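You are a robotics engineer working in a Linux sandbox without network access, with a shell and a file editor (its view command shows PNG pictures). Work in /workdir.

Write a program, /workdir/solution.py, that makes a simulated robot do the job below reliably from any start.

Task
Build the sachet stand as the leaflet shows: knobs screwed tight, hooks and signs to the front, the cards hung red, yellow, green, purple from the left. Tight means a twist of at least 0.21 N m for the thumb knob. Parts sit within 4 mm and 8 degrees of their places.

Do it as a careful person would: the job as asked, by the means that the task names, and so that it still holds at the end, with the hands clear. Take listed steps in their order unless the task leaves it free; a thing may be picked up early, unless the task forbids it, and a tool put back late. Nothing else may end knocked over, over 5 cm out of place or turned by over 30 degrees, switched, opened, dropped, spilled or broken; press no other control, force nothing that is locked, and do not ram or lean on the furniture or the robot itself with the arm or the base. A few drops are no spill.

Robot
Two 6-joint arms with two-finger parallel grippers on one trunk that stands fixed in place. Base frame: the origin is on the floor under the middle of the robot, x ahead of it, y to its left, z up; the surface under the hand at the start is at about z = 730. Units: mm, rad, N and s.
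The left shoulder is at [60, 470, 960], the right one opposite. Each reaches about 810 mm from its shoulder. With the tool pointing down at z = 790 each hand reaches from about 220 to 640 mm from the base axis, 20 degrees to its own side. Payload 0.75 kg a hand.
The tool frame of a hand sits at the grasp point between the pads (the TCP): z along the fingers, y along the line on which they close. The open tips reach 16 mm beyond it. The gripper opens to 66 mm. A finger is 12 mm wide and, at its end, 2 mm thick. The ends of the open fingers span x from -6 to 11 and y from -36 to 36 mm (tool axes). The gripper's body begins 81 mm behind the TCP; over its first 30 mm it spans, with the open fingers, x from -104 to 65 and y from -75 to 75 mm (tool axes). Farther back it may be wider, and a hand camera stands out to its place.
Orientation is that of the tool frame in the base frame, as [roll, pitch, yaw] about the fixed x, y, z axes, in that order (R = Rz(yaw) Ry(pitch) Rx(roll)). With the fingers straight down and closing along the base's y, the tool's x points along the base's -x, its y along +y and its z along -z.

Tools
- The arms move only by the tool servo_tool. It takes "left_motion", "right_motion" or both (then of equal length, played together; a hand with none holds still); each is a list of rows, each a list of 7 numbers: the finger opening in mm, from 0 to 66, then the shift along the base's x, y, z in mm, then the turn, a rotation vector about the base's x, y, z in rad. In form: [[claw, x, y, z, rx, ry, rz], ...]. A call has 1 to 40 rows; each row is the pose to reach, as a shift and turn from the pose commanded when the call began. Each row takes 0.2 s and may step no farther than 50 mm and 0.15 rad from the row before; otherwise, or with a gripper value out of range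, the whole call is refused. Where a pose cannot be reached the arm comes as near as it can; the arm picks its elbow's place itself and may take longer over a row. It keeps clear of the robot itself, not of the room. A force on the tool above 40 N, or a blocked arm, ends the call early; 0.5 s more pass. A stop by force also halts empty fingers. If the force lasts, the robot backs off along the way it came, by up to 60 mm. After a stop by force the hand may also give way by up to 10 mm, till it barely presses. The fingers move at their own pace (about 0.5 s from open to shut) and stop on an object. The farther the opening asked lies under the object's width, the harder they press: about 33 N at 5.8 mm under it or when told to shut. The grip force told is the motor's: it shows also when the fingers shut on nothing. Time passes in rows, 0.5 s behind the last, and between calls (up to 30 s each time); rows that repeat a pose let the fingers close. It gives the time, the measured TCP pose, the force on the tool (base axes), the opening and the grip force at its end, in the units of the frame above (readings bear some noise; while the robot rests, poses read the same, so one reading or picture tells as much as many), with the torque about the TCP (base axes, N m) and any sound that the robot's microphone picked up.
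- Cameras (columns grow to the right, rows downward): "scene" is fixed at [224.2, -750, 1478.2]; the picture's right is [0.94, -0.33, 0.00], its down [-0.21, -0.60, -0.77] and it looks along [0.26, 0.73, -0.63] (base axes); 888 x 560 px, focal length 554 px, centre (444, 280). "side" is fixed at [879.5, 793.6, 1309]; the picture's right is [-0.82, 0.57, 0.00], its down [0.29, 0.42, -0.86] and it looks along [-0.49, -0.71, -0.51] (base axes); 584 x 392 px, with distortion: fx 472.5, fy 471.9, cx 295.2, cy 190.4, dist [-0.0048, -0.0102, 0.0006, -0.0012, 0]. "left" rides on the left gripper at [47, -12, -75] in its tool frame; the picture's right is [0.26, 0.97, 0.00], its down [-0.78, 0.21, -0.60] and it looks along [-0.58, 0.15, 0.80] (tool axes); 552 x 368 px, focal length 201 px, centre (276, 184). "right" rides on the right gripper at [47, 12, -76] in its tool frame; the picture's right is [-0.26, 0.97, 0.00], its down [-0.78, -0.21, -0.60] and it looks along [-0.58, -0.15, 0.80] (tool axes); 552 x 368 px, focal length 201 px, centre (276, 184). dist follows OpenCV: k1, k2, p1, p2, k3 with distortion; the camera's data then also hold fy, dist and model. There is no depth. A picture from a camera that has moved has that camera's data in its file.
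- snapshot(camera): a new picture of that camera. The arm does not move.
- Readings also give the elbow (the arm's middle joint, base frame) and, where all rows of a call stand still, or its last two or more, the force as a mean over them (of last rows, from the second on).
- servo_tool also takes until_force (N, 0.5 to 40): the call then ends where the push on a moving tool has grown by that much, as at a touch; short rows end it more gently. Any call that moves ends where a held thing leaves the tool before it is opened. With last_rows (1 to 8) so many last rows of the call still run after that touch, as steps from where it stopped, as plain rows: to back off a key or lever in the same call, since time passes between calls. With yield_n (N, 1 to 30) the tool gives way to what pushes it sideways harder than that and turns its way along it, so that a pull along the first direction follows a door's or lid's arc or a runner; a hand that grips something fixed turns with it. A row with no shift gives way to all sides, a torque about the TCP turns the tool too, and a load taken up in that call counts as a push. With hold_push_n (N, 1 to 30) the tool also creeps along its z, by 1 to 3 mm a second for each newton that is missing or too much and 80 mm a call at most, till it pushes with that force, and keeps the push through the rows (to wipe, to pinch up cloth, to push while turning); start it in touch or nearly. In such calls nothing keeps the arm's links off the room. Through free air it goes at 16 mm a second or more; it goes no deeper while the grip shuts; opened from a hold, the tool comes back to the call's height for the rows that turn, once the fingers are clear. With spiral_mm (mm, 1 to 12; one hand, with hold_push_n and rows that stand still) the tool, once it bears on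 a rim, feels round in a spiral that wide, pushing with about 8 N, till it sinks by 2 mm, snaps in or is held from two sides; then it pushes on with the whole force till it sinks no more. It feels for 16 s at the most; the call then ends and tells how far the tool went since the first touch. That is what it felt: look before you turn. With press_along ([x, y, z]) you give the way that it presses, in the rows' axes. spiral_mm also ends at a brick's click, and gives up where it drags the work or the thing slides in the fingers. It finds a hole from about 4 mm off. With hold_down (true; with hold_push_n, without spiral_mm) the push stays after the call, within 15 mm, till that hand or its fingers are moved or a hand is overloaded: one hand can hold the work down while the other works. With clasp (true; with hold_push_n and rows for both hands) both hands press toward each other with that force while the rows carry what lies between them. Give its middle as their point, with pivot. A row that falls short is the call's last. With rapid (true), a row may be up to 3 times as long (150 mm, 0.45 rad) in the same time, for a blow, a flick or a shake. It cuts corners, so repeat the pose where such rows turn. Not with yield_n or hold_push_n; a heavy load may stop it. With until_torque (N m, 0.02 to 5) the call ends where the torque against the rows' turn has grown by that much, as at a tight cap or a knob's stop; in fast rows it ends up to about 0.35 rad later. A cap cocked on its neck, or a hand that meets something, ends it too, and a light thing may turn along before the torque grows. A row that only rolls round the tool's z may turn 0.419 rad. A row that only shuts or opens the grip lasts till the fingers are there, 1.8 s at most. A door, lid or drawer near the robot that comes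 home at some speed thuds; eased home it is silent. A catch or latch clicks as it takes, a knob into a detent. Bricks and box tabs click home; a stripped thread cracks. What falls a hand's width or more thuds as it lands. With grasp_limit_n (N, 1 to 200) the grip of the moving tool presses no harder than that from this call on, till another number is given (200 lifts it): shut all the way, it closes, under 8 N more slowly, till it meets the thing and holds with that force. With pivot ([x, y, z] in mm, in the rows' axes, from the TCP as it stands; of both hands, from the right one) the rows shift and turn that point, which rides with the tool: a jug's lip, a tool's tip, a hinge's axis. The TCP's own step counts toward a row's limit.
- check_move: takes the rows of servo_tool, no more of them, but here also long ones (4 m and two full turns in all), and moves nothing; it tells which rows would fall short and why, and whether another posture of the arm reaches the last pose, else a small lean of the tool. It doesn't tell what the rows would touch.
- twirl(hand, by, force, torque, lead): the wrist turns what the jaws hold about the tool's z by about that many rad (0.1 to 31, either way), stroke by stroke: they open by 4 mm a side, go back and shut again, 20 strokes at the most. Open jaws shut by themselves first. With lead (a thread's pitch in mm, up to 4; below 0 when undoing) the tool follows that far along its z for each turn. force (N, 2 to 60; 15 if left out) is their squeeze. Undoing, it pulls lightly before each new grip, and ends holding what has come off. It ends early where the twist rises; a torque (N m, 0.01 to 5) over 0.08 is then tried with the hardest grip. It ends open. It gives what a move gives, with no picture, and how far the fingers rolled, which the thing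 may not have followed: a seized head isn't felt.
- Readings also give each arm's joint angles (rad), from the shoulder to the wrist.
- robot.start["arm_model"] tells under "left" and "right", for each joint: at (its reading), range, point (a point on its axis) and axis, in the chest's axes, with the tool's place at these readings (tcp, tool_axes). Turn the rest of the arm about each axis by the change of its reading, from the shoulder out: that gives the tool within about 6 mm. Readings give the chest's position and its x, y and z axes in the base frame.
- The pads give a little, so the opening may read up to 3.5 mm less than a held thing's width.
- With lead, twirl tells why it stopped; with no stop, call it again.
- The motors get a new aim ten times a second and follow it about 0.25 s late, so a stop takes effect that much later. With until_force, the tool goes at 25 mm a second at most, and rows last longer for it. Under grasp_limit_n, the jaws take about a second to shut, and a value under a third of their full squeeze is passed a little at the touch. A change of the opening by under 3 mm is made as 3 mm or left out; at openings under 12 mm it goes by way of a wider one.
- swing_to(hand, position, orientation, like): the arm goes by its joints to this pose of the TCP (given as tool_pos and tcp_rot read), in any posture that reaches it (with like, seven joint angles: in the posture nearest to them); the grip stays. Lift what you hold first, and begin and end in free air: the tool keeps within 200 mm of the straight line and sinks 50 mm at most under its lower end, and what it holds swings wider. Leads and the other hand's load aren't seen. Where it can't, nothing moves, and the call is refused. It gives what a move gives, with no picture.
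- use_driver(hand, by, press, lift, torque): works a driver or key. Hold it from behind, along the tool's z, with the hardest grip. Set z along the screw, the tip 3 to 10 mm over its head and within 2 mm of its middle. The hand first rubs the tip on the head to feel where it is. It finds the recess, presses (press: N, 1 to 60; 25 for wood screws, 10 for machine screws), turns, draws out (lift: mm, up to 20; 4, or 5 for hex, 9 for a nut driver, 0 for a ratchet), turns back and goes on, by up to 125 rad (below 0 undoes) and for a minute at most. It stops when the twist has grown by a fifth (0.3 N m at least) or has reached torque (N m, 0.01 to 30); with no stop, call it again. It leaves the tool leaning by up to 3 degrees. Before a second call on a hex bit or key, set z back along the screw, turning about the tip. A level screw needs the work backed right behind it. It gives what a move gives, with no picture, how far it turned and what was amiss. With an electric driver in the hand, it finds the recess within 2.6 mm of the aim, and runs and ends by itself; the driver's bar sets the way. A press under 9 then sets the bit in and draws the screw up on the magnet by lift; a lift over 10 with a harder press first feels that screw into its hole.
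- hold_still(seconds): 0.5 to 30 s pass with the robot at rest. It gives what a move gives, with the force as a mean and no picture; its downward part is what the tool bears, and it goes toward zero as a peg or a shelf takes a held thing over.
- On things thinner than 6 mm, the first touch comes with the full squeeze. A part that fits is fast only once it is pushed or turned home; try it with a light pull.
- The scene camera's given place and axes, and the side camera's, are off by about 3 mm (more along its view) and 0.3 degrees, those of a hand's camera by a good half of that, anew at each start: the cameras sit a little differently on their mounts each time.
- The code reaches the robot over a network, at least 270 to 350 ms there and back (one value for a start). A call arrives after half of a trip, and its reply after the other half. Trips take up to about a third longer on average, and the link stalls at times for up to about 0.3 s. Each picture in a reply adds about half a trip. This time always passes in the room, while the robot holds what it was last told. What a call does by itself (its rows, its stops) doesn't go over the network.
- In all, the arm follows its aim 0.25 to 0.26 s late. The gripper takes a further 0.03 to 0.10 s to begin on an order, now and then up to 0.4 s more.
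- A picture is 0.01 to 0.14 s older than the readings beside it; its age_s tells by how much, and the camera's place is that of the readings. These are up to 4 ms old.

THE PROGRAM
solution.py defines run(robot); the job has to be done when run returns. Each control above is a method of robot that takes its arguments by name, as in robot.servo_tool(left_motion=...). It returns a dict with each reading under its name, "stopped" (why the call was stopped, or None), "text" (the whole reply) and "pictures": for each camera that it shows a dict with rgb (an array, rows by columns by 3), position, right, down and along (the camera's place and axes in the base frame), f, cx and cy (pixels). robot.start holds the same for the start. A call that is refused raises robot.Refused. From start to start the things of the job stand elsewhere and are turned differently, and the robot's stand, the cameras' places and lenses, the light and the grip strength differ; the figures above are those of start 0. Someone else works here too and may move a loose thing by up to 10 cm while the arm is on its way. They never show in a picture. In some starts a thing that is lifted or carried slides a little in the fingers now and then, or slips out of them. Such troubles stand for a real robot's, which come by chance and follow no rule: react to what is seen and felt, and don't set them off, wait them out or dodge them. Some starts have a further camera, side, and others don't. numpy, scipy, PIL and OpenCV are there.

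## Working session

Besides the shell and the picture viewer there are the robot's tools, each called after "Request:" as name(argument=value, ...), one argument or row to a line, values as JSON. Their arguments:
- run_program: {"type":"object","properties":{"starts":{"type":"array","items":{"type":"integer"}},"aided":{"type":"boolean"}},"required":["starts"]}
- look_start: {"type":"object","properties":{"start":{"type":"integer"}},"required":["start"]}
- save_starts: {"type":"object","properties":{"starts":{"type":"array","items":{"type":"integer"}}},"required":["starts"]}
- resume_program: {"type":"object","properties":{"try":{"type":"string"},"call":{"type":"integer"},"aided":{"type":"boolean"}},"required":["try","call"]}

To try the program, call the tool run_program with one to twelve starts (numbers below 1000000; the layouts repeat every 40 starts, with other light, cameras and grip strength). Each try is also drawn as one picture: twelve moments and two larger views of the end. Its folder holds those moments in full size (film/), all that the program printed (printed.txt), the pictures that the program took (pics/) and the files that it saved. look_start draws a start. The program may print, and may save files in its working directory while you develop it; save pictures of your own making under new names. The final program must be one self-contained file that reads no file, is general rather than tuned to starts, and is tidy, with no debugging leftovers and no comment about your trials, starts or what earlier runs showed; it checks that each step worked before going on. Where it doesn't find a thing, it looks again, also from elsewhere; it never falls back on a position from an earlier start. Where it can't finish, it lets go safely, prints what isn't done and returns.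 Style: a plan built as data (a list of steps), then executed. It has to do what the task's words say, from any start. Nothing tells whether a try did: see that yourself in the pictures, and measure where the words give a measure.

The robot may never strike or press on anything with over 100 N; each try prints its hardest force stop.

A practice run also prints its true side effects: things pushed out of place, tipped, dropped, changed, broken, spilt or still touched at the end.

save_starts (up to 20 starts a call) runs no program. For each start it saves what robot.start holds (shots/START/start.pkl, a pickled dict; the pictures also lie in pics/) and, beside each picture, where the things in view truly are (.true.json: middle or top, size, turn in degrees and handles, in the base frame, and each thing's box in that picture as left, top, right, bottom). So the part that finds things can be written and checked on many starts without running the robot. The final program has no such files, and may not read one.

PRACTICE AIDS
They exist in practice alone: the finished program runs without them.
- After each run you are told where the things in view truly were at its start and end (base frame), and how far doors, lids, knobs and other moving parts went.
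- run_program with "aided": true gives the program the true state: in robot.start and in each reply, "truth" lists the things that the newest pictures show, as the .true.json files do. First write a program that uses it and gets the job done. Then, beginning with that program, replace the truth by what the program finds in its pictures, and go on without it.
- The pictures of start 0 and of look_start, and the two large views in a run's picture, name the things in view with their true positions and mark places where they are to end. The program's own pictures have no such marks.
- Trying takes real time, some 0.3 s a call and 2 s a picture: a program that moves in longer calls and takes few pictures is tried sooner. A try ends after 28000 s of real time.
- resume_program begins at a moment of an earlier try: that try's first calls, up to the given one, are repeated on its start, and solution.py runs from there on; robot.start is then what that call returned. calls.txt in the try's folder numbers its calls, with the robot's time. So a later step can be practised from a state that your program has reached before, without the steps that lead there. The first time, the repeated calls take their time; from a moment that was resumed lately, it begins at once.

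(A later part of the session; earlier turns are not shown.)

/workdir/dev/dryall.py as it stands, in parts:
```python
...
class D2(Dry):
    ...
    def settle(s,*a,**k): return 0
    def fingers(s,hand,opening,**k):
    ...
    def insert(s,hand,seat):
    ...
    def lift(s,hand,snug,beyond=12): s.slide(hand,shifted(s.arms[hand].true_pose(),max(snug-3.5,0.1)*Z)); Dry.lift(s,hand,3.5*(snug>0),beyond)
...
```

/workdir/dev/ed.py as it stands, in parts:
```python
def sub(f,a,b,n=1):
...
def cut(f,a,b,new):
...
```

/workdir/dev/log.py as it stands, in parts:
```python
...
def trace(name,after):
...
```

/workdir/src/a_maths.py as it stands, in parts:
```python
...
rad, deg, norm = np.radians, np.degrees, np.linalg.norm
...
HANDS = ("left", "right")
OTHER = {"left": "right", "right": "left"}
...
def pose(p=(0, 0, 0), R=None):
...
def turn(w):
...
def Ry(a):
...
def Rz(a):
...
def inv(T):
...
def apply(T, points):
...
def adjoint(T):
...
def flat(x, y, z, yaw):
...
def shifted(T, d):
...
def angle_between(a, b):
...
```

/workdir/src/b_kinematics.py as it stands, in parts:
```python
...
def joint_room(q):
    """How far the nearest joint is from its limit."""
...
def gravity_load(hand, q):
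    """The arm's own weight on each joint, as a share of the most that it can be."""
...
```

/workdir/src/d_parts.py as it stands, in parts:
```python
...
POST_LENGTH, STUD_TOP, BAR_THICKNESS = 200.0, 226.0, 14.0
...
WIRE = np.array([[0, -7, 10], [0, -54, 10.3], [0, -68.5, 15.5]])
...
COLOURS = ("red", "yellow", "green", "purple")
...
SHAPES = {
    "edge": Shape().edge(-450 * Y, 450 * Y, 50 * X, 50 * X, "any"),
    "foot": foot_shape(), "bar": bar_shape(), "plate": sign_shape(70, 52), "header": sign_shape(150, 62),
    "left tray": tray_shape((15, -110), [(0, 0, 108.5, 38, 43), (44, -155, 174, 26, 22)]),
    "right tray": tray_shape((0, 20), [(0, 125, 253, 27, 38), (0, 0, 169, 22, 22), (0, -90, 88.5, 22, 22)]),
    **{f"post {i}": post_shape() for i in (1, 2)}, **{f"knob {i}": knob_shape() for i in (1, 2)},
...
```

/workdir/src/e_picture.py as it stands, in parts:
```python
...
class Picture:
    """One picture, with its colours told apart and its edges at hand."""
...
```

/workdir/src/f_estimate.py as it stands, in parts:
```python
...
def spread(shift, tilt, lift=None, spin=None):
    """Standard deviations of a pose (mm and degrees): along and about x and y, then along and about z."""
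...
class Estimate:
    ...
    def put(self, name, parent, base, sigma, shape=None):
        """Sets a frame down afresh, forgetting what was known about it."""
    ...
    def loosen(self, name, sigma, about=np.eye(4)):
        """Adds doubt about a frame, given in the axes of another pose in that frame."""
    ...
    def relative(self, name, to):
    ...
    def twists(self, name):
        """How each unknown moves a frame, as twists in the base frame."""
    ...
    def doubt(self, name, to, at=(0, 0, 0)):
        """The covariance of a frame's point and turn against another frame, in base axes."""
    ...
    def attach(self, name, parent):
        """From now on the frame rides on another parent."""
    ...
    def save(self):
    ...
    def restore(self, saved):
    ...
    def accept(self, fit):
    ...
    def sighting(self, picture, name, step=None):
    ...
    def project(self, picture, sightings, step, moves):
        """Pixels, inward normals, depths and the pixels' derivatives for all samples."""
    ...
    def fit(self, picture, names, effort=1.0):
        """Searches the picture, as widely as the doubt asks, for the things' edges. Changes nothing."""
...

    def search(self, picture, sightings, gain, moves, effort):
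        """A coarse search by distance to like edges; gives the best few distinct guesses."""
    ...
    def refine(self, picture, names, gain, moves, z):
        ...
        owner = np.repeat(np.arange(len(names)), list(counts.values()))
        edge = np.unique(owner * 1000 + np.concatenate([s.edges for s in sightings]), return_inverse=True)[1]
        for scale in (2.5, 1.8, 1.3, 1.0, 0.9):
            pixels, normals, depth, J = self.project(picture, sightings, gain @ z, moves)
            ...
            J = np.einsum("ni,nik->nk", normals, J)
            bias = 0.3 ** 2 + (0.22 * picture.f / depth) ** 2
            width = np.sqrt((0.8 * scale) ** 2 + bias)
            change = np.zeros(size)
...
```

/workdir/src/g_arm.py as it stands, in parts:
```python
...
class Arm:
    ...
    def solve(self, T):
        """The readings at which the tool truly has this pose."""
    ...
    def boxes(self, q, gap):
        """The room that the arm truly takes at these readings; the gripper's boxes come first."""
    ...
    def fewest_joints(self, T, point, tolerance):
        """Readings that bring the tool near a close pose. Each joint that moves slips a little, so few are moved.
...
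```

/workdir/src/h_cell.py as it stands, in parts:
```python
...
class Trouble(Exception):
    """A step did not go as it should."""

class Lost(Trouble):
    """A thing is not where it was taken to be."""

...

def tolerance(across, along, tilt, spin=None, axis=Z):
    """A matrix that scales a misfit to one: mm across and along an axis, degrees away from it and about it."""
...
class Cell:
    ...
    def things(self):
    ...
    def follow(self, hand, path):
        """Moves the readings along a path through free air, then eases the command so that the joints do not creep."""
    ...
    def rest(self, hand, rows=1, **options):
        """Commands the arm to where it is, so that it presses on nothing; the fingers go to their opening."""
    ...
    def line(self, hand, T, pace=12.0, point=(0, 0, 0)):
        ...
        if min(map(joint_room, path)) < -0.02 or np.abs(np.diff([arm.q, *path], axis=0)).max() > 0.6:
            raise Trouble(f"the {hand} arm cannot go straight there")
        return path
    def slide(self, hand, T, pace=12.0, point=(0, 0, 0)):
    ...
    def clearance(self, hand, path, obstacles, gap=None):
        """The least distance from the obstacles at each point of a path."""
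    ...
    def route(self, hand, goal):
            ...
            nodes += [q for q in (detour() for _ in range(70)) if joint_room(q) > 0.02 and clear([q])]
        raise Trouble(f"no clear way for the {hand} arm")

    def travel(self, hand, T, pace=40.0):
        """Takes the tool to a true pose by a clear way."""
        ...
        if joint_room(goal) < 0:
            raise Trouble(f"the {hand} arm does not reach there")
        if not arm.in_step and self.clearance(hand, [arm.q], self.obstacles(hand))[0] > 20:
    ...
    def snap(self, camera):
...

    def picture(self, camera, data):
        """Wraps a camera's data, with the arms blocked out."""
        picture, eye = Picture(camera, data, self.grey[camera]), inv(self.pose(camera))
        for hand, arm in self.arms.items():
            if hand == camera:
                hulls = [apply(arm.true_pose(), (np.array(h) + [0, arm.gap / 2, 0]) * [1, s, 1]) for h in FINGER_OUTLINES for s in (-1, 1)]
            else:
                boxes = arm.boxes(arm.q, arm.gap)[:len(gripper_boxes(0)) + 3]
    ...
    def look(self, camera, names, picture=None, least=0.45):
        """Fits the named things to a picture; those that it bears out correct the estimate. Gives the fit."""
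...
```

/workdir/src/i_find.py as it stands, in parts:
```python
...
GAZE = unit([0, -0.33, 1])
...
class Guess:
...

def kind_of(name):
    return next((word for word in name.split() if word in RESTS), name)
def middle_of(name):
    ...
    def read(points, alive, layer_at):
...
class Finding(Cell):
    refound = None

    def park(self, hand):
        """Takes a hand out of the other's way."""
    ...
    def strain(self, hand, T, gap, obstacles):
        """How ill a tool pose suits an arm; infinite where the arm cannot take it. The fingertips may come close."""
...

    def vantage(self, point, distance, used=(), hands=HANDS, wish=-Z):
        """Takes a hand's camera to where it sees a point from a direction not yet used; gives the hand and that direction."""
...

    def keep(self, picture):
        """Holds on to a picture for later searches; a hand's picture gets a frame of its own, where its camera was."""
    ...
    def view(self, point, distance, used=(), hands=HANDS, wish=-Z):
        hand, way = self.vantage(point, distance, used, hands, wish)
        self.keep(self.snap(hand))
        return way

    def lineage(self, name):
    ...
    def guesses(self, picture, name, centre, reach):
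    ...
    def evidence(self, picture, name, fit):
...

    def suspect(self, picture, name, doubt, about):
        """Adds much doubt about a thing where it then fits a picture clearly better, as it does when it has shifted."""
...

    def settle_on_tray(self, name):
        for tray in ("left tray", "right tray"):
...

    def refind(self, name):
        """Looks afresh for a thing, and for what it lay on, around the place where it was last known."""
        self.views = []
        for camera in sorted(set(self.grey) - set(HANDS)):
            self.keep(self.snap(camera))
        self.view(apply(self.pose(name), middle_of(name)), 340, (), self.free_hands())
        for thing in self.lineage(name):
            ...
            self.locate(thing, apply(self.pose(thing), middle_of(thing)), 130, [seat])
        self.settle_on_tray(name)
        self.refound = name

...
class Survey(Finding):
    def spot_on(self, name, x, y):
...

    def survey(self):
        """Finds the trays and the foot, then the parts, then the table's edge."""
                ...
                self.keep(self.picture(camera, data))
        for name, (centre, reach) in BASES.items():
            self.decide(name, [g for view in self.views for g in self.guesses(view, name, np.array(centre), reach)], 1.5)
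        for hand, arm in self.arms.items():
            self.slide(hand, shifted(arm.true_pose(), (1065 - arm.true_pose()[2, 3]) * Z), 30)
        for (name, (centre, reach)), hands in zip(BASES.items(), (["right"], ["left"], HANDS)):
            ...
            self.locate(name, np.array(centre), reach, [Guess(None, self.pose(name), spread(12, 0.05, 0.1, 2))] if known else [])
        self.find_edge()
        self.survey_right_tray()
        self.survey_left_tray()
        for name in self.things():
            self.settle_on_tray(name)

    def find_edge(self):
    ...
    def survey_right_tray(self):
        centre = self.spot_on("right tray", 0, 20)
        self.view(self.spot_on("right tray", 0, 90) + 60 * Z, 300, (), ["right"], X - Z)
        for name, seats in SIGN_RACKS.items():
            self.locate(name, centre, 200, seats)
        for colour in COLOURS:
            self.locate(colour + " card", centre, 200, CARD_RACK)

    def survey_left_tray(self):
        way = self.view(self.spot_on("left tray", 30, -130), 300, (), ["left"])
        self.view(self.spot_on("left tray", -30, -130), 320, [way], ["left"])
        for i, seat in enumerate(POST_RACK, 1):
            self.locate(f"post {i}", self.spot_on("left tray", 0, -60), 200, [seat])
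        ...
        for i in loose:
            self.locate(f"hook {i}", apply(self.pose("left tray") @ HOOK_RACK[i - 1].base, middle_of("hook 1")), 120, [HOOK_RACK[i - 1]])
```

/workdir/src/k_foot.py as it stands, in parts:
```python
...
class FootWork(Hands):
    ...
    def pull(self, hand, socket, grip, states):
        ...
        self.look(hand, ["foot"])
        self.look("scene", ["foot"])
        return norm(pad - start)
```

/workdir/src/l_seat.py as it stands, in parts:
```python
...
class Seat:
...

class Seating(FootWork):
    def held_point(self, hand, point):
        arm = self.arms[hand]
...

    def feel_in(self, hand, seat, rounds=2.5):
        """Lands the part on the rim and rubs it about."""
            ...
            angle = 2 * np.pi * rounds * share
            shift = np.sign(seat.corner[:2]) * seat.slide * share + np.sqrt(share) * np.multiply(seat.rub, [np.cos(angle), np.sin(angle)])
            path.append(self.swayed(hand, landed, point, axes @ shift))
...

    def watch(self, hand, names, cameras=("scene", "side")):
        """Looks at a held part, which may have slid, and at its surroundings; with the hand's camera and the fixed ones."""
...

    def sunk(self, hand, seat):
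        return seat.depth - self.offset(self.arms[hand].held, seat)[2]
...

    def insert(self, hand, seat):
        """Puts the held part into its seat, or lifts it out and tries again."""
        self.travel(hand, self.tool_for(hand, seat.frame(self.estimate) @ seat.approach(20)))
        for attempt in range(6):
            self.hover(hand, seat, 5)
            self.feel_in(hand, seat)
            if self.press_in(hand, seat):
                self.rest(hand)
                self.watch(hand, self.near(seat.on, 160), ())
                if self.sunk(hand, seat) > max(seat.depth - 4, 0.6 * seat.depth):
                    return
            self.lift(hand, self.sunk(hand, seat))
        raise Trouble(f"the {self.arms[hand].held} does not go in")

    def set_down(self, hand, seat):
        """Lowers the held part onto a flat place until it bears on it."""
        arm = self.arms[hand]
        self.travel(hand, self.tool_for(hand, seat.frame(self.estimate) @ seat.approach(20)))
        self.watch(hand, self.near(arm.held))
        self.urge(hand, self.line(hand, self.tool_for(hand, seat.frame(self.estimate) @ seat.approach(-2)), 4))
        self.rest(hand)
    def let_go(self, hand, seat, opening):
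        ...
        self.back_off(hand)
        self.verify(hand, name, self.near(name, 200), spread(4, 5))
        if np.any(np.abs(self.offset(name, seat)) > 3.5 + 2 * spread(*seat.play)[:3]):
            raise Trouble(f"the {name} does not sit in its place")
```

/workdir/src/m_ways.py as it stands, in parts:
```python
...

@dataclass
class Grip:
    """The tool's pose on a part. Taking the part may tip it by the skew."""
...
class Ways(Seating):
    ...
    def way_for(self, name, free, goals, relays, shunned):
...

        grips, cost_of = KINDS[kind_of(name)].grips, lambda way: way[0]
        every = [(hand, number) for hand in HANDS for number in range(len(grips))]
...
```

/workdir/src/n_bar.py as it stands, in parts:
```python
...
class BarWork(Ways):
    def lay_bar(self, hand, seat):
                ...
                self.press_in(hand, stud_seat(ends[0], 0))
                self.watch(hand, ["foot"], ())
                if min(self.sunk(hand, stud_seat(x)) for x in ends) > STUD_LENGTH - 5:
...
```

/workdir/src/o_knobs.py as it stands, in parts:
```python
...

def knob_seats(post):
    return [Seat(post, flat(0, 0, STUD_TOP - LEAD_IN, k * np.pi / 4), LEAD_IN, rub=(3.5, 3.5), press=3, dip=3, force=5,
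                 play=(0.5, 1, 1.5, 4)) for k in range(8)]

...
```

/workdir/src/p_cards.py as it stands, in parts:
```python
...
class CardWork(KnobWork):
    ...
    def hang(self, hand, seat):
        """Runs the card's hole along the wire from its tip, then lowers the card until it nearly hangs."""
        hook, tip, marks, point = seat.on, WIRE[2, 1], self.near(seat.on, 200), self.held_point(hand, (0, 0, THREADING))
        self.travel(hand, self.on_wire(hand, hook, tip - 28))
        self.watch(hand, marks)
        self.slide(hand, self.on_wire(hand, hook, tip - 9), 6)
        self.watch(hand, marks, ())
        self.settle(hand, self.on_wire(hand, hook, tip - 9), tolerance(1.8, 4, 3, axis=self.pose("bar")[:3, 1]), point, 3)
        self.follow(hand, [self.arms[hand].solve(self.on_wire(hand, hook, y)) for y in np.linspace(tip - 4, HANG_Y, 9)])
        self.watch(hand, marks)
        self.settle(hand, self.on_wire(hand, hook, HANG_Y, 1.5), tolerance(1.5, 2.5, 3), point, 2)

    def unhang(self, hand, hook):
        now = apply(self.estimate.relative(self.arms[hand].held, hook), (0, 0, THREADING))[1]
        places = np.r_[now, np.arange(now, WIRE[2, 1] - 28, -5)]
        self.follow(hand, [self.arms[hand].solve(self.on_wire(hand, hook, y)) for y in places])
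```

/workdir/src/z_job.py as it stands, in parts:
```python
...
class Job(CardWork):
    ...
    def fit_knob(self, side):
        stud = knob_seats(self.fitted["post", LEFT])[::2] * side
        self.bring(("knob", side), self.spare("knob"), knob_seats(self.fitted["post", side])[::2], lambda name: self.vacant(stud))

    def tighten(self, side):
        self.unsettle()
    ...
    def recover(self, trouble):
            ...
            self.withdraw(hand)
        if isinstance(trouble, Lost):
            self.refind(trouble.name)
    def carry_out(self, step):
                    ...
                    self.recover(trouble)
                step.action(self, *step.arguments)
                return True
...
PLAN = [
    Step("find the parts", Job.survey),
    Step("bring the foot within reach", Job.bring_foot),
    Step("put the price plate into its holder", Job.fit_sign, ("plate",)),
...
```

View /workdir/v/a.png

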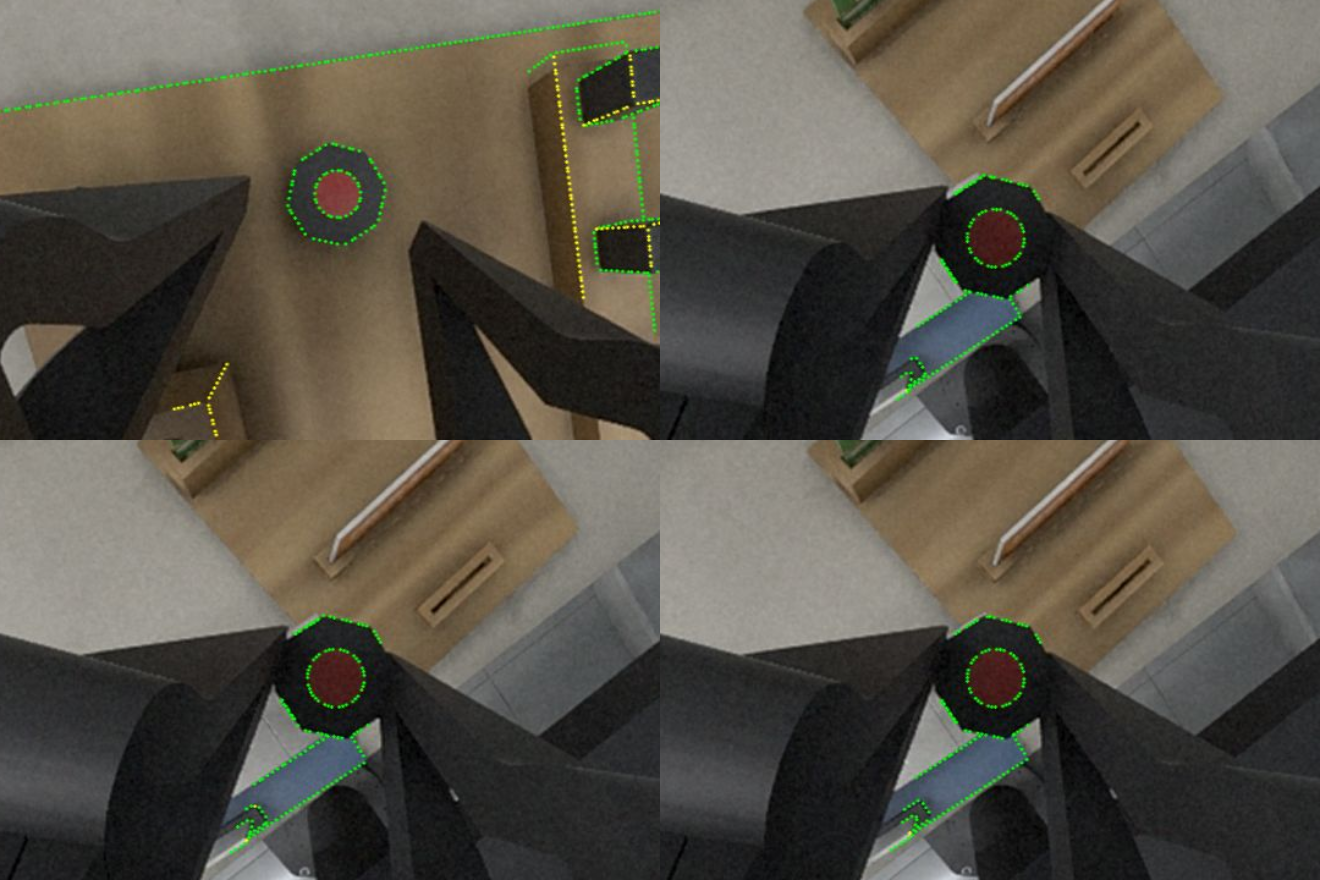

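```bash
cd /workdir && grep -l "spiral" runs/*/solution.py | tr '\n' ' '; echo; grep -h "spiral" runs/*/log.txt runs/*/printed.txt 2>/dev/null | cut -c1-220 | head -20; cat src/e_picture.py src/b_kinematics.py | cut -c1-200
```

```text
runs/019_start17/solution.py runs/020_start17/solution.py 
[137 278] spiral (276.9 -5.4 786.9 | 178.2 0.3 94.8) gap 2.9 sq 33 F [2.7 6.  1.5] c-q [ 0.03 -0.7  -1.5   0.22  3.22  0.04]


# ---------------------------------------------------------------- pictures

DIRECTIONS = 12


def ramp(x, low, high):
    return np.clip((x - low) / (high - low), 0, 1)


def grey_level(rgb):
    """The colour that the neutral, well lit parts of a picture have."""
    pixels = cv2.blur(rgb, (5, 5))[::3, ::3].reshape(-1, 3).astype(float) + 1
    bright = pixels.mean(1)
    pixels = pixels[(bright > np.percentile(bright, 55)) & (bright < np.percentile(bright, 96))]
    cast = np.zeros(2)
    for limit in (0.22, 0.12, 0.08):
        tint = np.log(pixels[:, [0, 2]] / pixels[:, [1]])
        near = norm(tint - cast, axis=1) < limit
        if near.sum() > 50:
            cast = np.median(tint[near], 0)
    return np.exp([cast[0], 0, cast[1]]) * np.percentile(pixels[:, 1], 70)


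class Picture:
    """One picture, with its colours told apart and its edges at hand."""

    def __init__(self, name, data, grey):
        self.name, self.f = name, data["f"]
        self.centre = np.array([data["cx"], data["cy"]]) - 0.5
        rgb = np.ascontiguousarray(data["rgb"][..., :3])
        if "dist" in data:
            given = np.array([[data["f"], 0, self.centre[0]], [0, data.get("fy", self.f), self.centre[1]], [0, 0, 1]])
            plain = np.array([[self.f, 0, self.centre[0]], [0, self.f, self.centre[1]], [0, 0, 1]])
            rgb = cv2.undistort(rgb, given, np.array(data["dist"], float), None, plain)
        self.rgb = rgb
        self.size = np.array(rgb.shape[1::-1])
        self.colour = (rgb / grey).astype(np.float32)
        self.tone = cv2.GaussianBlur((self.colour + 0.12) ** 0.6, (0, 0), 0.6)
        self.blocked = np.zeros(rgb.shape[:2], np.uint8)
        self.maps, self.distances, self.edges = {}, {}, None
        grain = np.abs(self.tone[2:, 2:] - self.tone[:-2, 2:])[::3, ::3]
        self.noise = max(float(np.percentile(norm(grain, axis=2), 45)), 0.006)

    def project(self, points):
        """Points in the camera's frame to pixels."""
        return points[..., :2] / np.maximum(points[..., 2:], 1.0) * self.f + self.centre

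    def rays(self, pixels):
        pixels = np.asarray(pixels, float)
        return np.concatenate([(pixels - self.centre) / self.f, np.ones_like(pixels[..., :1])], -1)

    def material(self, name):
        """How much each pixel looks like that material, from 0 to 1."""
        if name not in self.maps:
            if "tints" not in self.maps:
                soft = np.log(cv2.GaussianBlur(self.colour, (0, 0), 0.9) + 0.05)
                light = cv2.GaussianBlur(self.colour.max(2), (0, 0), 0.7)
                self.maps["tints"] = soft[..., 0] - soft[..., 1], soft[..., 2] - soft[..., 1], light
            r, b, light = self.maps["tints"]
            self.maps[name] = {
                "any": lambda: np.ones_like(r),
                "blue": lambda: ramp(b - r, 0.15, 0.3) * ramp(-r, 0.02, 0.09) * ramp(b, 0.04, 0.11),
                "wood": lambda: ramp(r - b, 0.2, 0.36) * ramp(r, 0.02, 0.08) * ramp(-r, -0.5, -0.38)
                * ramp(-b, 0.05, 0.15) * ramp(b, -0.95, -0.7),
                "dark": lambda: ramp(-light, -0.68, -0.48) * ramp(-np.abs(r - b), -0.55, -0.3),
                "white": lambda: ramp(light, 0.6, 0.95) * ramp(-np.abs(r - b), -0.3, -0.15),
                "red": lambda: ramp(r, 0.27, 0.42) * ramp(r + b, 0.05, 0.2) * ramp(-b, -0.18, -0.06),
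                "yellow": lambda: ramp(-b, 0.35, 0.5) * ramp(-b - 2.4 * r, -0.05, 0.1) * ramp(r, -0.1, 0),
                "green": lambda: ramp(-r, 0.04, 0.13) * ramp(-b, 0.08, 0.2),
                "purple": lambda: ramp(r, 0.04, 0.12) * ramp(b, 0.03, 0.12),
                "steel": lambda: ramp(light, 0.3, 0.5) * ramp(-np.abs(r - b), -0.36, -0.2),
            }[name]().astype(np.float32)
        return self.maps[name]

    def edge_distance(self, material, direction):
        """The distance to the nearest edge that has the material on the side of that direction."""
        if self.edges is None:
            soft = cv2.GaussianBlur(self.tone, (0, 0), 0.7)
            gx, gy = (cv2.Sobel(soft, cv2.CV_32F, *order, scale=1000 / 4) for order in ((1, 0), (0, 1)))
            level = 1000 * (0.022 + 1.1 * self.noise)
            rows, cols = np.nonzero(cv2.Canny(gx.astype(np.int16), gy.astype(np.int16), 0.6 * level, level, L2gradient=True))
            gx, gy = gx[rows, cols], gy[rows, cols]
            self.edges = rows, cols, 0.5 * np.arctan2(2 * (gx * gy).sum(1), (gx * gx - gy * gy).sum(1))
        key = material, direction % (DIRECTIONS // 2) if material == "any" else direction
        if key not in self.distances:
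            rows, cols, angles = self.edges
            a = direction * 2 * np.pi / DIRECTIONS
            keep = (np.abs(np.cos(angles - a)) > 0.9) & (self.blocked[rows, cols] == 0)
            pixels, step = np.c_[cols, rows][keep], np.array([np.cos(a), np.sin(a)])
            if material != "any" and len(pixels):
                near = self.material(material)
                pixels = pixels[np.maximum(sample(near, pixels + 1.5 * step), sample(near, pixels + 3 * step)) > 0.4]
            free = np.ones(self.blocked.shape, np.uint8)
            free[pixels[:, 1], pixels[:, 0]] = 0
            self.distances[key] = (np.minimum(cv2.distanceTransform(free, cv2.DIST_L2, 3), 63) * 4).astype(np.uint8)
        return self.distances[key]


def sample(image, pixels):
    """The image at these (column, row) places, interpolated."""
    pixels = np.asarray(pixels, np.float32)
    count = pixels[..., 0].size
    padded = np.zeros((-(-count // 1000) * 1000 or 1000, 2), np.float32)
    padded[:count] = pixels.reshape(-1, 2)
    values = cv2.remap(image, padded.reshape(-1, 1000, 2), None, cv2.INTER_LINEAR, borderMode=cv2.BORDER_REPLICATE)
    return values.reshape(len(padded), -1)[:count].reshape(pixels.shape[:-1] + image.shape[2:])


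# ---------------------------------------------------------------- the arms' build

SIDE = {"left": -1, "right": 1}
LOWEST = np.array([-3.054, -1.815, 0.25, -3.054, 0.15, -3.054])
HIGHEST = np.array([3.054, 1.222, 3.107, 3.054, 2.199, 3.054])
UPPER_ARM, FOREARM, HAND = np.array([59.55, 0, 300]), 300.0, 199.7
DOWN = np.diag([-1.0, 1, -1])


def shoulder(hand):
    return np.array([60, -470.0 * SIDE[hand], 960])


def links(hand, q):
    """The poses of the upper arm, the forearm and the tool, then a point on each joint's axis and that axis."""
    s, base = SIDE[hand], shoulder(hand)
    waist = Rz(s * q[0])
    upper = waist @ Ry(q[1])
    elbow = base + upper @ UPPER_ARM
    fore = upper @ Ry(q[2])
    wrist = elbow + FOREARM * fore[:, 2]
    rolled = fore @ Rz(s * q[3])
    bent = rolled @ Ry(q[4])
    tool = pose(wrist + HAND * bent[:, 2], bent @ Rz(s * q[5]))
    axes = np.array([s * Z, waist[:, 1], waist[:, 1], s * fore[:, 2], rolled[:, 1], s * bent[:, 2]])
    return pose(base, upper), pose(elbow, fore), tool, np.array([base, base, elbow, wrist, wrist, wrist]), axes


def forward(hand, q):
    return links(hand, q)[2]


def jacobian(hand, q, point):
    """How each joint shifts a point (base frame) that rides on the tool, and how it turns the tool."""
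    pivots, axes = links(hand, q)[3:]
    return np.vstack([np.cross(axes, point - pivots).T, axes.T])


def inverse(hand, T):
    """The joint angles for a tool pose, elbow up; the arm is left straight where the pose lies too far."""
    s, w = SIDE[hand], T[:3, 3] - HAND * T[:3, 2] - shoulder(hand)
    upper, kink = norm(UPPER_ARM), np.arctan2(UPPER_ARM[0], UPPER_ARM[2])
    cosine = (w @ w - upper ** 2 - FOREARM ** 2) / (2 * upper * FOREARM)
    fold = np.arccos(max(cosine, -1)) if cosine < 1 else 1 - cosine
    q1, q3 = np.arctan2(w[1], w[0]), fold + kink
    q2 = np.arctan2(np.hypot(w[0], w[1]), w[2]) - np.arctan2(FOREARM * np.sin(fold), upper + FOREARM * np.cos(fold)) - kink
    M = (Rz(q1) @ Ry(q2 + q3)).T @ T[:3, :3]
    return np.array([s * q1, q2, q3, s * np.arctan2(M[1, 2], M[0, 2]), np.arccos(np.clip(M[2, 2], -1, 1)),
                     s * np.arctan2(M[2, 1], -M[2, 0])])


def within_reach(hand, T, reach=592.0):
    """The pose itself, or one that is as much nearer the shoulder as the arm's length asks."""
    w = T[:3, 3] - HAND * T[:3, 2] - shoulder(hand)
    return shifted(T, min(np.sqrt(max(reach ** 2 - w[2] ** 2, 0)) - norm(w[:2]), 0) * unit(w * [1, 1, 0]))


def joint_room(q):
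    """How far the nearest joint is from its limit."""
    return min((q - LOWEST).min(), (HIGHEST - q).min())


def gravity_load(hand, q):
    """The arm's own weight on each joint, as a share of the most that it can be."""
    _, _, tool, pivots, axes = links(hand, q)
    middles = np.array([(pivots[1] + pivots[2]) / 2, (pivots[2] + pivots[3]) / 2, (pivots[3] + tool[:3, 3]) / 2])
    borne = np.array([[0, 0, 0], [1, 1, 1], [0, 1, 1], [0, 0, 1], [0, 0, 1], [0, 0, 0]])
    levers = borne @ middles - borne.sum(1)[:, None] * pivots
    return (levers[:, 0] * axes[:, 1] - levers[:, 1] * axes[:, 0]) / [1, 1300, 550, 100, 100, 1]


def leaning(point, toward=0.0, tilt=0.0, roll=0.0):
    """A tool pose whose fingers lean from straight down toward an azimuth, rolled about their own axis."""
    return pose(point, Rz(toward) @ Ry(-tilt) @ DOWN @ Rz(roll))
```

```bash
cd /workdir && cat dev/ed.py dev/dry.py dev/dryall.py | cut -c1-240; sed -n 1,144p src/c_shape.py | grep -n "def \|\"\"\"" | cut -c1-170
```

```text
def sub(f,a,b,n=1):
    f=f if '/' in f else __import__('glob').glob(f'/workdir/src/{f}_*.py')[0]
    s=open(f).read(); assert a in s,(f,a); open(f,'w').write(s.replace(a,b,n))
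def cut(f,a,b,new):
    f=f if '/' in f else __import__('glob').glob(f'/workdir/src/{f}_*.py')[0]
    s=open(f).read(); i=s.index(a); j=s.index(b,i) if b else len(s); open(f,'w').write(s[:i]+new+s[j:])
# kinematic dry run: no physics, no pictures
exec(open('/workdir/dev/core.py').read()); exec(open('/workdir/dev/log.py').read())
lay=pickle.load(open('/workdir/dev/layouts.pkl','rb'))
class R:
    class Refused(Exception): pass
VERB=[False]; _say=say
def say(*a):
    if VERB[0]: _say(*a)
class Dry(Job):
    def call(s,control,**k): return {'stopped':None,'text':''}
    def follow(s,hand,path,free=True,**k):
        a=s.arms[hand]; s.rows+=len(path)+6; a.q=np.array(path[-1]); a.load=gravity_load(hand,a.q); a.command=forward(hand,a.q)
    urge=lambda s,hand,path,*a: s.follow(hand,path)
    def send(s,*a,**k): return None
    def regain_step(s,hand): s.arms[hand].in_step=True
    def fingers(s,hand,opening,**k):
        a=s.arms[hand]; a.opening=opening; a.gap=opening if opening else 31; return a.gap
    def park_(s): pass
    def look(s,camera,names,*a,**k): return Fit(None,None,0,dict.fromkeys(names,1.0),dict.fromkeys(names,100))
def dry(n,cls=None):
    r=R(); r.start=pickle.load(open(f'/workdir/shots/{n}/start.pkl','rb')); TRUTH.clear(); TRUTH.update(lay[n]['T']); c=(cls or Dry)(r); c.rows=0
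    from_truth(c)
    front=min(corners(placed(c.pose(n),SHAPES[n].boxes[:1]))[0,:,0].min() for n in ('left tray','right tray')); table(c,min(front-25,292))
    return c
exec(open('/workdir/dev/dry.py').read())
import sys,time
class D2(Dry):
    def verify(s,*a): pass
    def urge(s,hand,path,*a): s.follow(hand,path if s.arms[hand].held else path[:-1])
    def watch(s,*a,**k): pass
    def settle(s,*a,**k): return 0
    def fingers(s,hand,opening,**k):
        a=s.arms[hand]; a.opening=opening; a.gap=opening if opening else (KINDS[kind_of(s.errand.name)].width if s.errand else 31); return a.gap
    def insert(s,hand,seat):
        s.travel(hand,s.tool_for(hand,seat.frame(s.estimate)@seat.approach(20))); s.slide(hand,s.tool_for(hand,seat.frame(s.estimate)))
    lay_bar=insert
    def lift(s,hand,snug,beyond=12): s.slide(hand,shifted(s.arms[hand].true_pose(),max(snug-3.5,0.1)*Z)); Dry.lift(s,hand,3.5*(snug>0),beyond)
    def screw(s,name):
        h=s.straddle(name); s.slide(h,backed(s.arms[h].true_pose(),45)); s.note.append('screw'+h[0].upper())
    def pick_up(s,names,goals,relays):
        Dry.pick_up(s,names,goals,relays); e=s.errand; g=KINDS[kind_of(e.name)].grips[s.shunned[-1][2]].pose
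        s.note.append('%s%s%d%s(%.0f)'%(short(e.name)[:3],e.hand[0].upper(),angle_between(g[:3,2],-Z),'*'*(KINDS[kind_of(e.name)].grips[s.shunned[-1][2]].cost>9)+'^'*(e.seat.on=='left tray'),min(s.costs))); s.costs=[]
    def way_for(s,*a,**k):
        r=Dry.way_for(s,*a,**k); s.costs.append(r[0]); return r
def true_loose(c):
    E=c.estimate; L=c.pose('left tray')
    for k in ('plate','header'): pass
def go(n,first=1):
    c=dry(n,D2); c.note=[]; c.costs=[]; t=time.time(); fails=[]
    for st_ in PLAN[first:]:
        try: st_.action(c,*st_.arguments)
        except Trouble as e:
            fails.append(f'{st_.title}: {e}'); 
            er=c.errand; c.errand=None
            for h,a in c.arms.items():
                if a.held: c.release(h,None)
                a.q=a.solve(leaning((260,-400*SIDE[h],1060)))
            if st_.action==Job.fit_bar:
                c.estimate.put('bar','foot',pose((0,30,208)),np.zeros(6)); c.fitted['bar']='bar'
            elif st_.action not in (Job.fit_sign,Job.fit_card,Job.tighten): break
        if st_.action==Job.bring_foot: c.note.append('foot(%.0f,%.0f,%.0f)'%(*c.foot_state()[:2],deg(c.foot_state()[2])))
    print(n,'%.0fs'%(time.time()-t),' '.join(c.note) if '-v' in sys.argv else c.note[0],'FAIL' if fails else '',fails or '',flush=True); return c
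if __name__=='__main__':
    for n in [int(a) for a in sys.argv[1:] if a.isdigit()]: go(n)
8:def boxes_from(extents):
9:    """Boxes from their ranges along x, y and z. A box is five rows: its middle, its three axes and its half sizes."""
15:def placed(T, boxes):
19:def corners(boxes):
24:def separation(ours, theirs, enough=40.0):
25:    """For each of our boxes, about how far it is from the nearest of theirs; below zero where they overlap."""
41:    """A rigid thing: convex solids, which hide what lies behind them, and edges to look for."""
43:    def __init__(self):
47:    def paint(self, points, normal, material):
48:        """Spots that show a material to whoever faces them; with no normal, to all sides."""
53:    def edge(self, a, b, face1, face2, material, radius=0.0, weight=1.0):
54:        """The faces are given as vectors from the edge across them; a radius makes it a rod's outline."""
65:    def prism(self, outline, low, high, material, T=np.eye(4), weight=1.0, skip=""):
66:        """A convex, anticlockwise outline drawn out along z; skip names edges to leave out: b(ottom), t(op), s(ide)."""
89:    def box(self, middle, size, material, **options):
93:    def loop(self, outline, z, material, T=np.eye(4), inside=True, weight=1.0):
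94:        """The rim of a hole or of a printed patch; the material lies inside it or around it."""
102:    def rod(self, a, b, radius, material="any", weight=1.0, solid=True):
112:    def turned_to(self, eye):
113:        """The spots that face an eye in the shape's frame."""
118:    def samples(self):
124:def rectangle(x, y, width, depth):
128:def ring(x, y, radius, count=16, phase=0.0):
133:def hidden(eye, points, solids, skin=0.25):
134:    """Which points the solids hide from the eye; all in one frame."""
```

```bash
cd /workdir && cat > /tmp/e1.py <<'E'
exec(open('/workdir/dev/ed.py').read())
# estimate: forecast
sub('f','''    def search(self, picture, sightings, gain, moves, effort):''','''    def forecast(self, picture, names):
        """The covariance that a picture would leave if it showed the things' edges where they are expected."""
        sightings, back = [self.sighting(picture, n) for n in names], adjoint(inv(self.pose(picture.name)))
        moves = {n: back @ (self.twists(n) - self.twists(picture.name)) for n in names}
        _, normals, depth, J = self.project(picture, sightings, None, moves)
        J, edge = np.einsum("ni,nik->nk", normals, J), edge_numbers(sightings)
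        trust = np.concatenate([s.weights * np.where(s.outline, 1, 0.3) for s in sightings])
        w = trust / (1 + edge_bias(picture, depth) * np.bincount(edge, minlength=1)[edge])
        return np.linalg.solve(np.eye(len(self.P)) + self.P @ (J.T * w) @ J, self.P)

    def search(self, picture, sightings, gain, moves, effort):''')
sub('f','''        edge = np.unique(owner * 1000 + np.concatenate([s.edges for s in sightings]), return_inverse=True)[1]
''','''        edge = edge_numbers(sightings)
''')
sub('f','''            bias = 0.3 ** 2 + (0.22 * picture.f / depth) ** 2
''','''            bias = edge_bias(picture, depth)
''')
sub('f','''@dataclass
class Fit:''','''def edge_numbers(sightings):
    return np.unique(np.concatenate([1000 * i + s.edges for i, s in enumerate(sightings)]), return_inverse=True)[1]


def edge_bias(picture, depth):
    """The variance in pixels of the error that all samples of one edge share."""
    return 0.3 ** 2 + (0.22 * picture.f / depth) ** 2


@dataclass
class Fit:''')
# cell: mask
cut('h','''    def picture(self, camera, data):''','''        for hand, arm in self.arms.items():
            if hand == camera:''','''    def picture(self, camera, data):
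        return self.masked(Picture(camera, data, self.grey[camera]))

    def masked(self, picture):
        """The picture with the arms blocked out."""
        camera, eye, picture.blocked = picture.name, inv(self.pose(picture.name)), 0 * picture.blocked
''')
# finding
cut('i','''    def vantage(self, point''','''    def keep(self, picture):''','''    def outlooks(self, hand, point, distance, way, cost):
        """The tool poses at which a hand's camera looks that way at a point, each with its cost."""
        arm, mount = self.arms[hand], self.estimate.frames[hand].base
        level = Rotation.align_vectors([way], [mount[:3, :3] @ GAZE])[0].as_matrix()
        for roll in rad(np.arange(0, 360, 30)):
            R = turn(roll * way) @ level
            T = pose(point - distance * way - R @ mount[:3, 3], R)
            q = arm.solve(T)
            if joint_room(q) > 0.1:
                yield Outlook(cost + 3 * np.abs(q - arm.q).max(), hand, T, way)

    def easiest(self, outlooks, obstacles):
        """The outlook that costs least with its strain, among those that keep well clear of each hand's obstacles."""
        best = Outlook(np.inf)
        for cost, hand, T, way in sorted(outlooks, key=cost_of):
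            arm = self.arms[hand]
            if cost < best.cost and self.clearance(hand, [arm.solve(T)], obstacles[hand])[0] > 35:
                best = min(best, Outlook(cost + self.strain(hand, T, arm.gap, obstacles[hand]), hand, T, way), key=cost_of)
        return best

    def vantage(self, point, distance, used, hands, wish):
        """Takes a hand's camera to where it sees a point from a direction not yet used."""
        outlooks = []
        for way in (-Z, *slants((18, 35, 50), 45)):
            cost = 0.3 * angle_between(way, wish) + sum(max(40 - angle_between(way, other), 0) for other in used)
            outlooks += [outlook for hand in hands for outlook in self.outlooks(hand, point, distance, way, cost)]
        best = self.easiest(outlooks, {hand: self.obstacles(hand, [OTHER[hand]]) for hand in hands})
        if not best.hand:
            raise Trouble("no camera gets a view there")
        self.park(OTHER[best.hand])
        self.travel(best.hand, best.pose)
        return best

''')
sub('i','''        hand, way = self.vantage(point, distance, used, hands, wish)
        self.keep(self.snap(hand))
        return way
''','''        outlook = self.vantage(point, distance, used, hands, wish)
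        self.keep(self.snap(outlook.hand))
        return outlook.way

    def look_afresh(self):
        self.views = []
        for camera in sorted(set(self.grey) - set(HANDS)):
            self.keep(self.snap(camera))
''')
sub('i','''def kind_of(name):''','''Outlook = namedtuple("Outlook", "cost hand pose way", defaults=(None, None, None))
cost_of = itemgetter(0)


def slants(tilts, apart):
    """Directions that lean from straight down by these degrees, all round."""
    return [Rz(rad(toward)) @ Ry(-rad(tilt)) @ -Z for tilt in tilts for toward in range(0, 360, apart)]


def kind_of(name):''')
cut('i','''    def suspect(self''','''    def settle_on_tray''','''    def suspect(self, pictures, name, doubt, about):
        """Adds much doubt about a thing where it then fits the pictures clearly better, as it does when it has shifted."""
        estimate, before, merits = self.estimate, self.estimate.save(), []
        for share in (0, 1):
            estimate.loosen(name, share * np.array(doubt), about)
            fits = []
            for picture in pictures:
                fits.append(estimate.fit(picture, [name], 1 + share))
                if fits[-1].merit > 0.51:
                    estimate.accept(fits[-1])
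            merits.append(np.average([fit.merit for fit in fits], weights=[np.sqrt(fit.counts[name] + 0.01) for fit in fits]))
            estimate.restore(before)
        if merits[1] > max(merits[0] + 0.11, 0.55):
            estimate.loosen(name, doubt, about)

    def roll_call(self, picture):
        """Makes sure that a picture does not show a tray or the foot to have been moved."""
        estimate = self.estimate
        for name in set(BASES) & set(self.things()):
            here, before = estimate.fit(picture, [name]), estimate.save()
            if here.counts[name] < 30 or here.merit > 0.68:
                continue
            for guess in self.guesses(picture, name, apply(self.pose(name), middle_of(name)), 115):
                estimate.put(name, None, guess.base, np.zeros(6))
                estimate.loosen(name, guess.doubt, guess.about)
                there = estimate.fit(picture, [name])
                estimate.restore(before)
                if there.counts[name] >= 30 and there.merit > max(here.merit + 0.15, 0.68):
                    raise Lost(name, "has been moved")

    def verify(self, hand, name, marks, doubt):
        """Looks at a thing among its neighbours and makes sure that it is there."""
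        pictures, T = [self.snap(camera) for camera in (hand, *self.witness)], self.pose(name)
        self.roll_call(pictures[0])
        self.suspect(pictures, name, doubt, pose(middle_of(name), T[:3, :3].T))
        for picture in pictures:
            self.look(picture.name, marks, picture)
        if sum(self.evidence(p, name, self.estimate.fit(p, [name])) for p in pictures) < -1.2 and name != self.refound:
            raise Lost(name)
        self.refound = None

''')
sub('i','''        self.views = []
        for camera in sorted(set(self.grey) - set(HANDS)):
            self.keep(self.snap(camera))
        self.view(apply''','''        self.view(apply''')
sub('i','''    refound = None
''','''    refound, witness = None, ()
''')
cut('i','''    def survey(self):''','''        for name, (centre, reach) in BASES.items():
            self.decide''','''    def forget(self, names):
        for name in set(names) & set(self.things()):
            self.estimate.frames[name].shown = False

    def find_bases(self):
        """Finds the trays and the foot, then the table's edge."""
        for hand in HANDS if self.things() else ():
            self.park(hand)
        self.forget(BASES)
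        self.fixed = np.concatenate([TABLE_TOP, UNSEEN])
        self.look_afresh()
''')
sub('i','''        self.find_edge()
        self.survey_right_tray()
        self.survey_left_tray()
        for name in self.things():
            self.settle_on_tray(name)
''','''        self.find_edge()
''')
sub('i','''        centre = self.spot_on("right tray", 0, 20)
        self.view(self.spot_on("right tray", 0, 90) + 60 * Z, 300, (), ["right"], X - Z)
''','''        centre = self.spot_on("right tray", 0, 20)
        self.view(self.spot_on("right tray", 0, 90) + 60 * Z, 300, (), ["right"], X - Z)
        self.roll_call(self.views[-1])
        self.forget([*SIGN_RACKS, *(colour + " card" for colour in COLOURS)])
''')
sub('i','''            self.locate(colour + " card", centre, 200, CARD_RACK)
''','''            self.locate(colour + " card", centre, 200, CARD_RACK)
        self.settle_on_trays()
''')
sub('i','''        for i, seat in enumerate(POST_RACK, 1):''','''        self.roll_call(self.views[-1])
        self.forget(name for name in SHAPES if kind_of(name) in ("post", "hook", "knob", "bar"))
        for i, seat in enumerate(POST_RACK, 1):''')
sub('i','''middle_of("hook 1")), 120, [HOOK_RACK[i - 1]])
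''','''middle_of("hook 1")), 120, [HOOK_RACK[i - 1]])
        self.settle_on_trays()
''')
cut('i','''    def settle_on_tray(self, name):''','''    def refind''','''    def settle_on_trays(self):
        """Loose parts that lie on a tray ride with it."""
        for tray, name in product(("left tray", "right tray"), set(self.things()) - set(BASES)):
            point = apply(self.estimate.relative(name, tray), middle_of(name)) - SHAPES[tray].boxes[0, 0]
            if not self.estimate.frames[name].parent and np.all(np.abs(point[:2]) < SHAPES[tray].boxes[0, 4, :2]):
                self.estimate.attach(name, tray)

''')
sub('i','''        self.settle_on_tray(name)
''','''        self.settle_on_trays()
''')
# seating
cut('l','''    def watch(self''','''    def sunk(''','''    def pads_on(self, name):
        return self.estimate.relative(self.estimate.frames[name].parent, name) @ pose(PAD)

    def call_witness(self, hand, seat):
        """Takes the idle hand's camera to where it tells most about how the held part stands to its seat."""
        arm, idle, estimate = self.arms[hand], self.arms[OTHER[hand]], self.estimate
        name, picture, point = arm.held, self.snap(hand), apply(self.pose(arm.held), seat.corner)
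        seated = arm.boxes(arm.solve(self.tool_for(hand, seat.frame(estimate))), 50)
        obstacles, names = {idle.hand: np.concatenate([self.obstacles(idle.hand), seated])}, {name, *self.near(seat.on, 200)}
        outlooks = [self.easiest([o for far in (160, 230) for o in self.outlooks(idle.hand, point, far, way, far / 20)], obstacles)
                    for way in slants((35, 55, 75), 30)]
        before, posture, options = estimate.save(), (idle.q, idle.load), []
        estimate.loosen(name, SLIDE, self.pads_on(name))
        estimate.P = prior = estimate.forecast(picture, names) + 0.05 * estimate.P
        picture.name = idle.hand
        for outlook in filter(lambda outlook: outlook.hand, outlooks):
            idle.q, estimate.P = idle.solve(outlook.pose), prior
            idle.load = gravity_load(idle.hand, idle.q)
            estimate.P = estimate.forecast(self.masked(picture), names)
            options.append((np.sqrt(np.trace(estimate.doubt(name, seat.on, seat.corner)[:3, :3])) + 0.012 * outlook.cost, outlook.pose))
        estimate.restore(before)
        (idle.q, idle.load), self.witness = posture, ()
        for _, T in sorted(options, key=cost_of)[:3]:
            with suppress(NoWay):
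                self.travel(idle.hand, T)
                self.witness = (idle.hand,)
                return

    def watch(self, hand, marks, cameras=()):
        """Looks at the surroundings of a held part, then at the part, which may have slid in the fingers."""
        name, pads = self.arms[hand].held, self.pads_on(self.arms[hand].held)
        pictures = [self.snap(camera) for camera in (*self.witness, hand, *cameras) if camera in self.grey]
        marks = [n for n in marks if n != name]
        fits = [self.look(picture.name, marks, picture) for picture in pictures]
        shares = [fit.share for fit in fits if sum(fit.counts.values()) > 150]
        if shares and max(shares) < 0.45:
            raise Lost(marks[0])
        self.estimate.loosen(name, CREEP, pads)
        self.suspect(pictures[:len(self.witness) + 1], name, SLIDE, pads)
        for picture in pictures:
            self.look(picture.name, [name], picture)

    def hover(self, hand, seat, height, marks, error=(0, 0)):
        """Holds the part just above the rim, as well aimed as the joints allow."""
        arm = self.arms[hand]
        for cameras in (() if self.witness else ("scene", "side"), (), ()):
            self.watch(hand, marks, cameras)
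            goal = self.tool_for(hand, seat.frame(self.estimate) @ seat.approach(height) @ pose((*error, 0)))
            point, within = self.held_point(hand, seat.corner), tolerance(seat.aim, 2.5, 0.9)
            if arm.fewest_joints(goal, point, within)[1] < 1.4:
                return
            self.settle(hand, goal, within, point, 3)

''')
cut('l','''    def insert(self''','''    def set_down''','''    def insert(self, hand, seat):
        """Puts the held part into its seat, or lifts it out and tries again, aiming ever wider round the seat."""
        self.travel(hand, self.tool_for(hand, seat.frame(self.estimate) @ seat.approach(20)))
        self.call_witness(hand, seat)
        marks = self.near(seat.on, 200)
        for _ in range(6):
            wide = np.clip(self.misses - 1, 0, 8) ** 0.5
            self.hover(hand, seat, 5, marks, wide * np.array([np.cos(2.4 * self.misses), np.sin(2.4 * self.misses)]))
            self.feel_in(hand, seat, 1 + 0.4 * min(self.misses, 3))
            if self.press_in(hand, seat):
                self.rest(hand)
                self.watch(hand, marks)
                if self.sunk(hand, seat) > max(seat.depth - 4, 0.4 * seat.depth):
                    return
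            self.misses += 1
            self.lift(hand, self.sunk(hand, seat))
        raise Trouble(f"the {self.arms[hand].held} does not go in")

''')
sub('l','''    def feel_in(self, hand, seat, rounds=2.5):''','''    def feel_in(self, hand, seat, vigour=1.0, rounds=2.5):''')
sub('l','''np.sqrt(share) * np.multiply(seat.rub,''','''vigour * np.sqrt(share) * np.multiply(seat.rub,''')
sub('l','''        self.watch(hand, self.near(arm.held))
''','''        self.watch(hand, self.near(arm.held), ("scene", "side"))
''')
sub('l','''class Seating(FootWork):
''','''CREEP = np.r_[0.6, 0.1, 0.6, rad([0.15, 1.2, 0.15])]
SLIDE = np.r_[4, 0.2, 4, rad([0.5, 7, 0.5])]


class Seating(FootWork):
    misses = 0

''')
sub('l','''        self.verify(hand, name, self.near(name, 200), spread(4, 5))
''','''        self.verify(hand, name, self.near(name, 200), spread(4, 5))
        self.witness, self.misses = (), 0
''')
sub('n','''                self.watch(hand, ["foot"], ())''','''                self.watch(hand, ["foot"])''')
sub('h','''class Lost(Trouble):''','''class NoWay(Trouble):
    """An arm cannot get somewhere."""


class Lost(Trouble):''')
sub('h','raise Trouble(f"no clear way','raise NoWay(f"no clear way')
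sub('h','raise Trouble(f"the {hand} arm does not reach','raise NoWay(f"the {hand} arm does not reach')
sub('h','raise Trouble(f"the {hand} arm cannot go','raise NoWay(f"the {hand} arm cannot go')
cut('p','''        self.travel(hand, self.on_wire(hand, hook, tip - 28))''','''    def unhang''','''        self.travel(hand, self.on_wire(hand, hook, tip - 28))
        self.call_witness(hand, seat)
        cameras = () if self.witness else ("scene", "side")
        self.watch(hand, marks, cameras)
        self.slide(hand, self.on_wire(hand, hook, tip - 10), 6)
        for _ in range(3):
            self.watch(hand, marks)
            goal, point = self.on_wire(hand, hook, tip - 10), self.held_point(hand, (0, 0, THREADING))
            within = tolerance(1.8, 4, 3, axis=self.pose("bar")[:3, 1])
            if self.arms[hand].fewest_joints(goal, point, within)[1] < 1.3:
                break
            self.settle(hand, goal, within, point, 3)
        self.follow(hand, [self.arms[hand].solve(self.on_wire(hand, hook, y)) for y in np.linspace(tip - 4, HANG_Y, 9)])
        self.watch(hand, marks, cameras)
        if norm(self.offset(self.arms[hand].held, seat) - (HANGING - THREADING) * Z) > 9:
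            raise Trouble("the wire has missed the card's hole")
        self.settle(hand, self.on_wire(hand, hook, HANG_Y, 1.5), tolerance(1.5, 2.5, 3), point, 2)

''')
sub('p','''        hook, tip, marks, point = seat.on, WIRE[2, 1], self.near(seat.on, 200), self.held_point(hand, (0, 0, THREADING))''','''        hook, tip, marks = seat.on, WIRE[2, 1], self.near(seat.on, 200)''')
sub('m','''        grips, cost_of = KINDS[kind_of(name)].grips, lambda way: way[0]''','''        grips = KINDS[kind_of(name)].grips''')
sub('o','''def knob_seats(post):''','''KNOB_PERCHES = [Seat("bar", flat(x, -2, BAR_THICKNESS, k * np.pi / 2), 0, play=(2, 0.5, 0.3, 8), skill="set_down")
                for x in (-108, -62, 0, 62, 108) for k in range(4)]


def knob_seats(post):''')
sub('o','flat(0, 0, STUD_TOP - LEAD_IN, k * np.pi / 4)','flat(0, 0, STUD_TOP - LEAD_IN, k * np.pi / 2)')
sub('o','play=(0.5, 1, 1.5, 4)) for k in range(8)]','play=(0.5, 1, 1.5, 4)) for k in range(4)]')
cut('z','''        stud = knob_seats''','''    def tighten''','''        self.bring(("knob", side), self.spare("knob"), knob_seats(self.fitted["post", side]), lambda name: self.vacant(KNOB_PERCHES))

''')
sub('z','''        if isinstance(trouble, Lost):''','''        self.witness = ()
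        self.look_afresh()
        if isinstance(trouble, Lost):''')
sub('z','''                step.action(self''','''                self.roll_call(self.snap("scene"))
                step.action(self''')
sub('z','''    Step("find the parts", Job.survey),
''','''    Step("find the trays and the foot", Job.find_bases),
    Step("find the parts on the right tray", Job.survey_right_tray),
    Step("find the parts on the left tray", Job.survey_left_tray),
''')
sub('k','''        self.look("scene", ["foot"])
''','''        picture = self.snap("scene")
        self.look("scene", ["foot"], picture)
        self.roll_call(picture)
''')
E
python3 /tmp/e1.py && head -22 src/a_maths.py
```

```text
"""Builds the sachet stand with both arms, guided by the hand cameras."""
from dataclasses import dataclass, field, replace
from itertools import takewhile

import cv2
import numpy as np
from scipy.sparse.csgraph import dijkstra
from scipy.spatial.transform import Rotation

rad, deg, norm = np.radians, np.degrees, np.linalg.norm
X, Y, Z = np.eye(3)
HANDS = ("left", "right")
OTHER = {"left": "right", "right": "left"}
TABLE = 730.0


# ---------------------------------------------------------------- rigid motions

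def pose(p=(0, 0, 0), R=None):
    T = np.eye(4)
    T[:3, 3] = p
    if R is not None:
```

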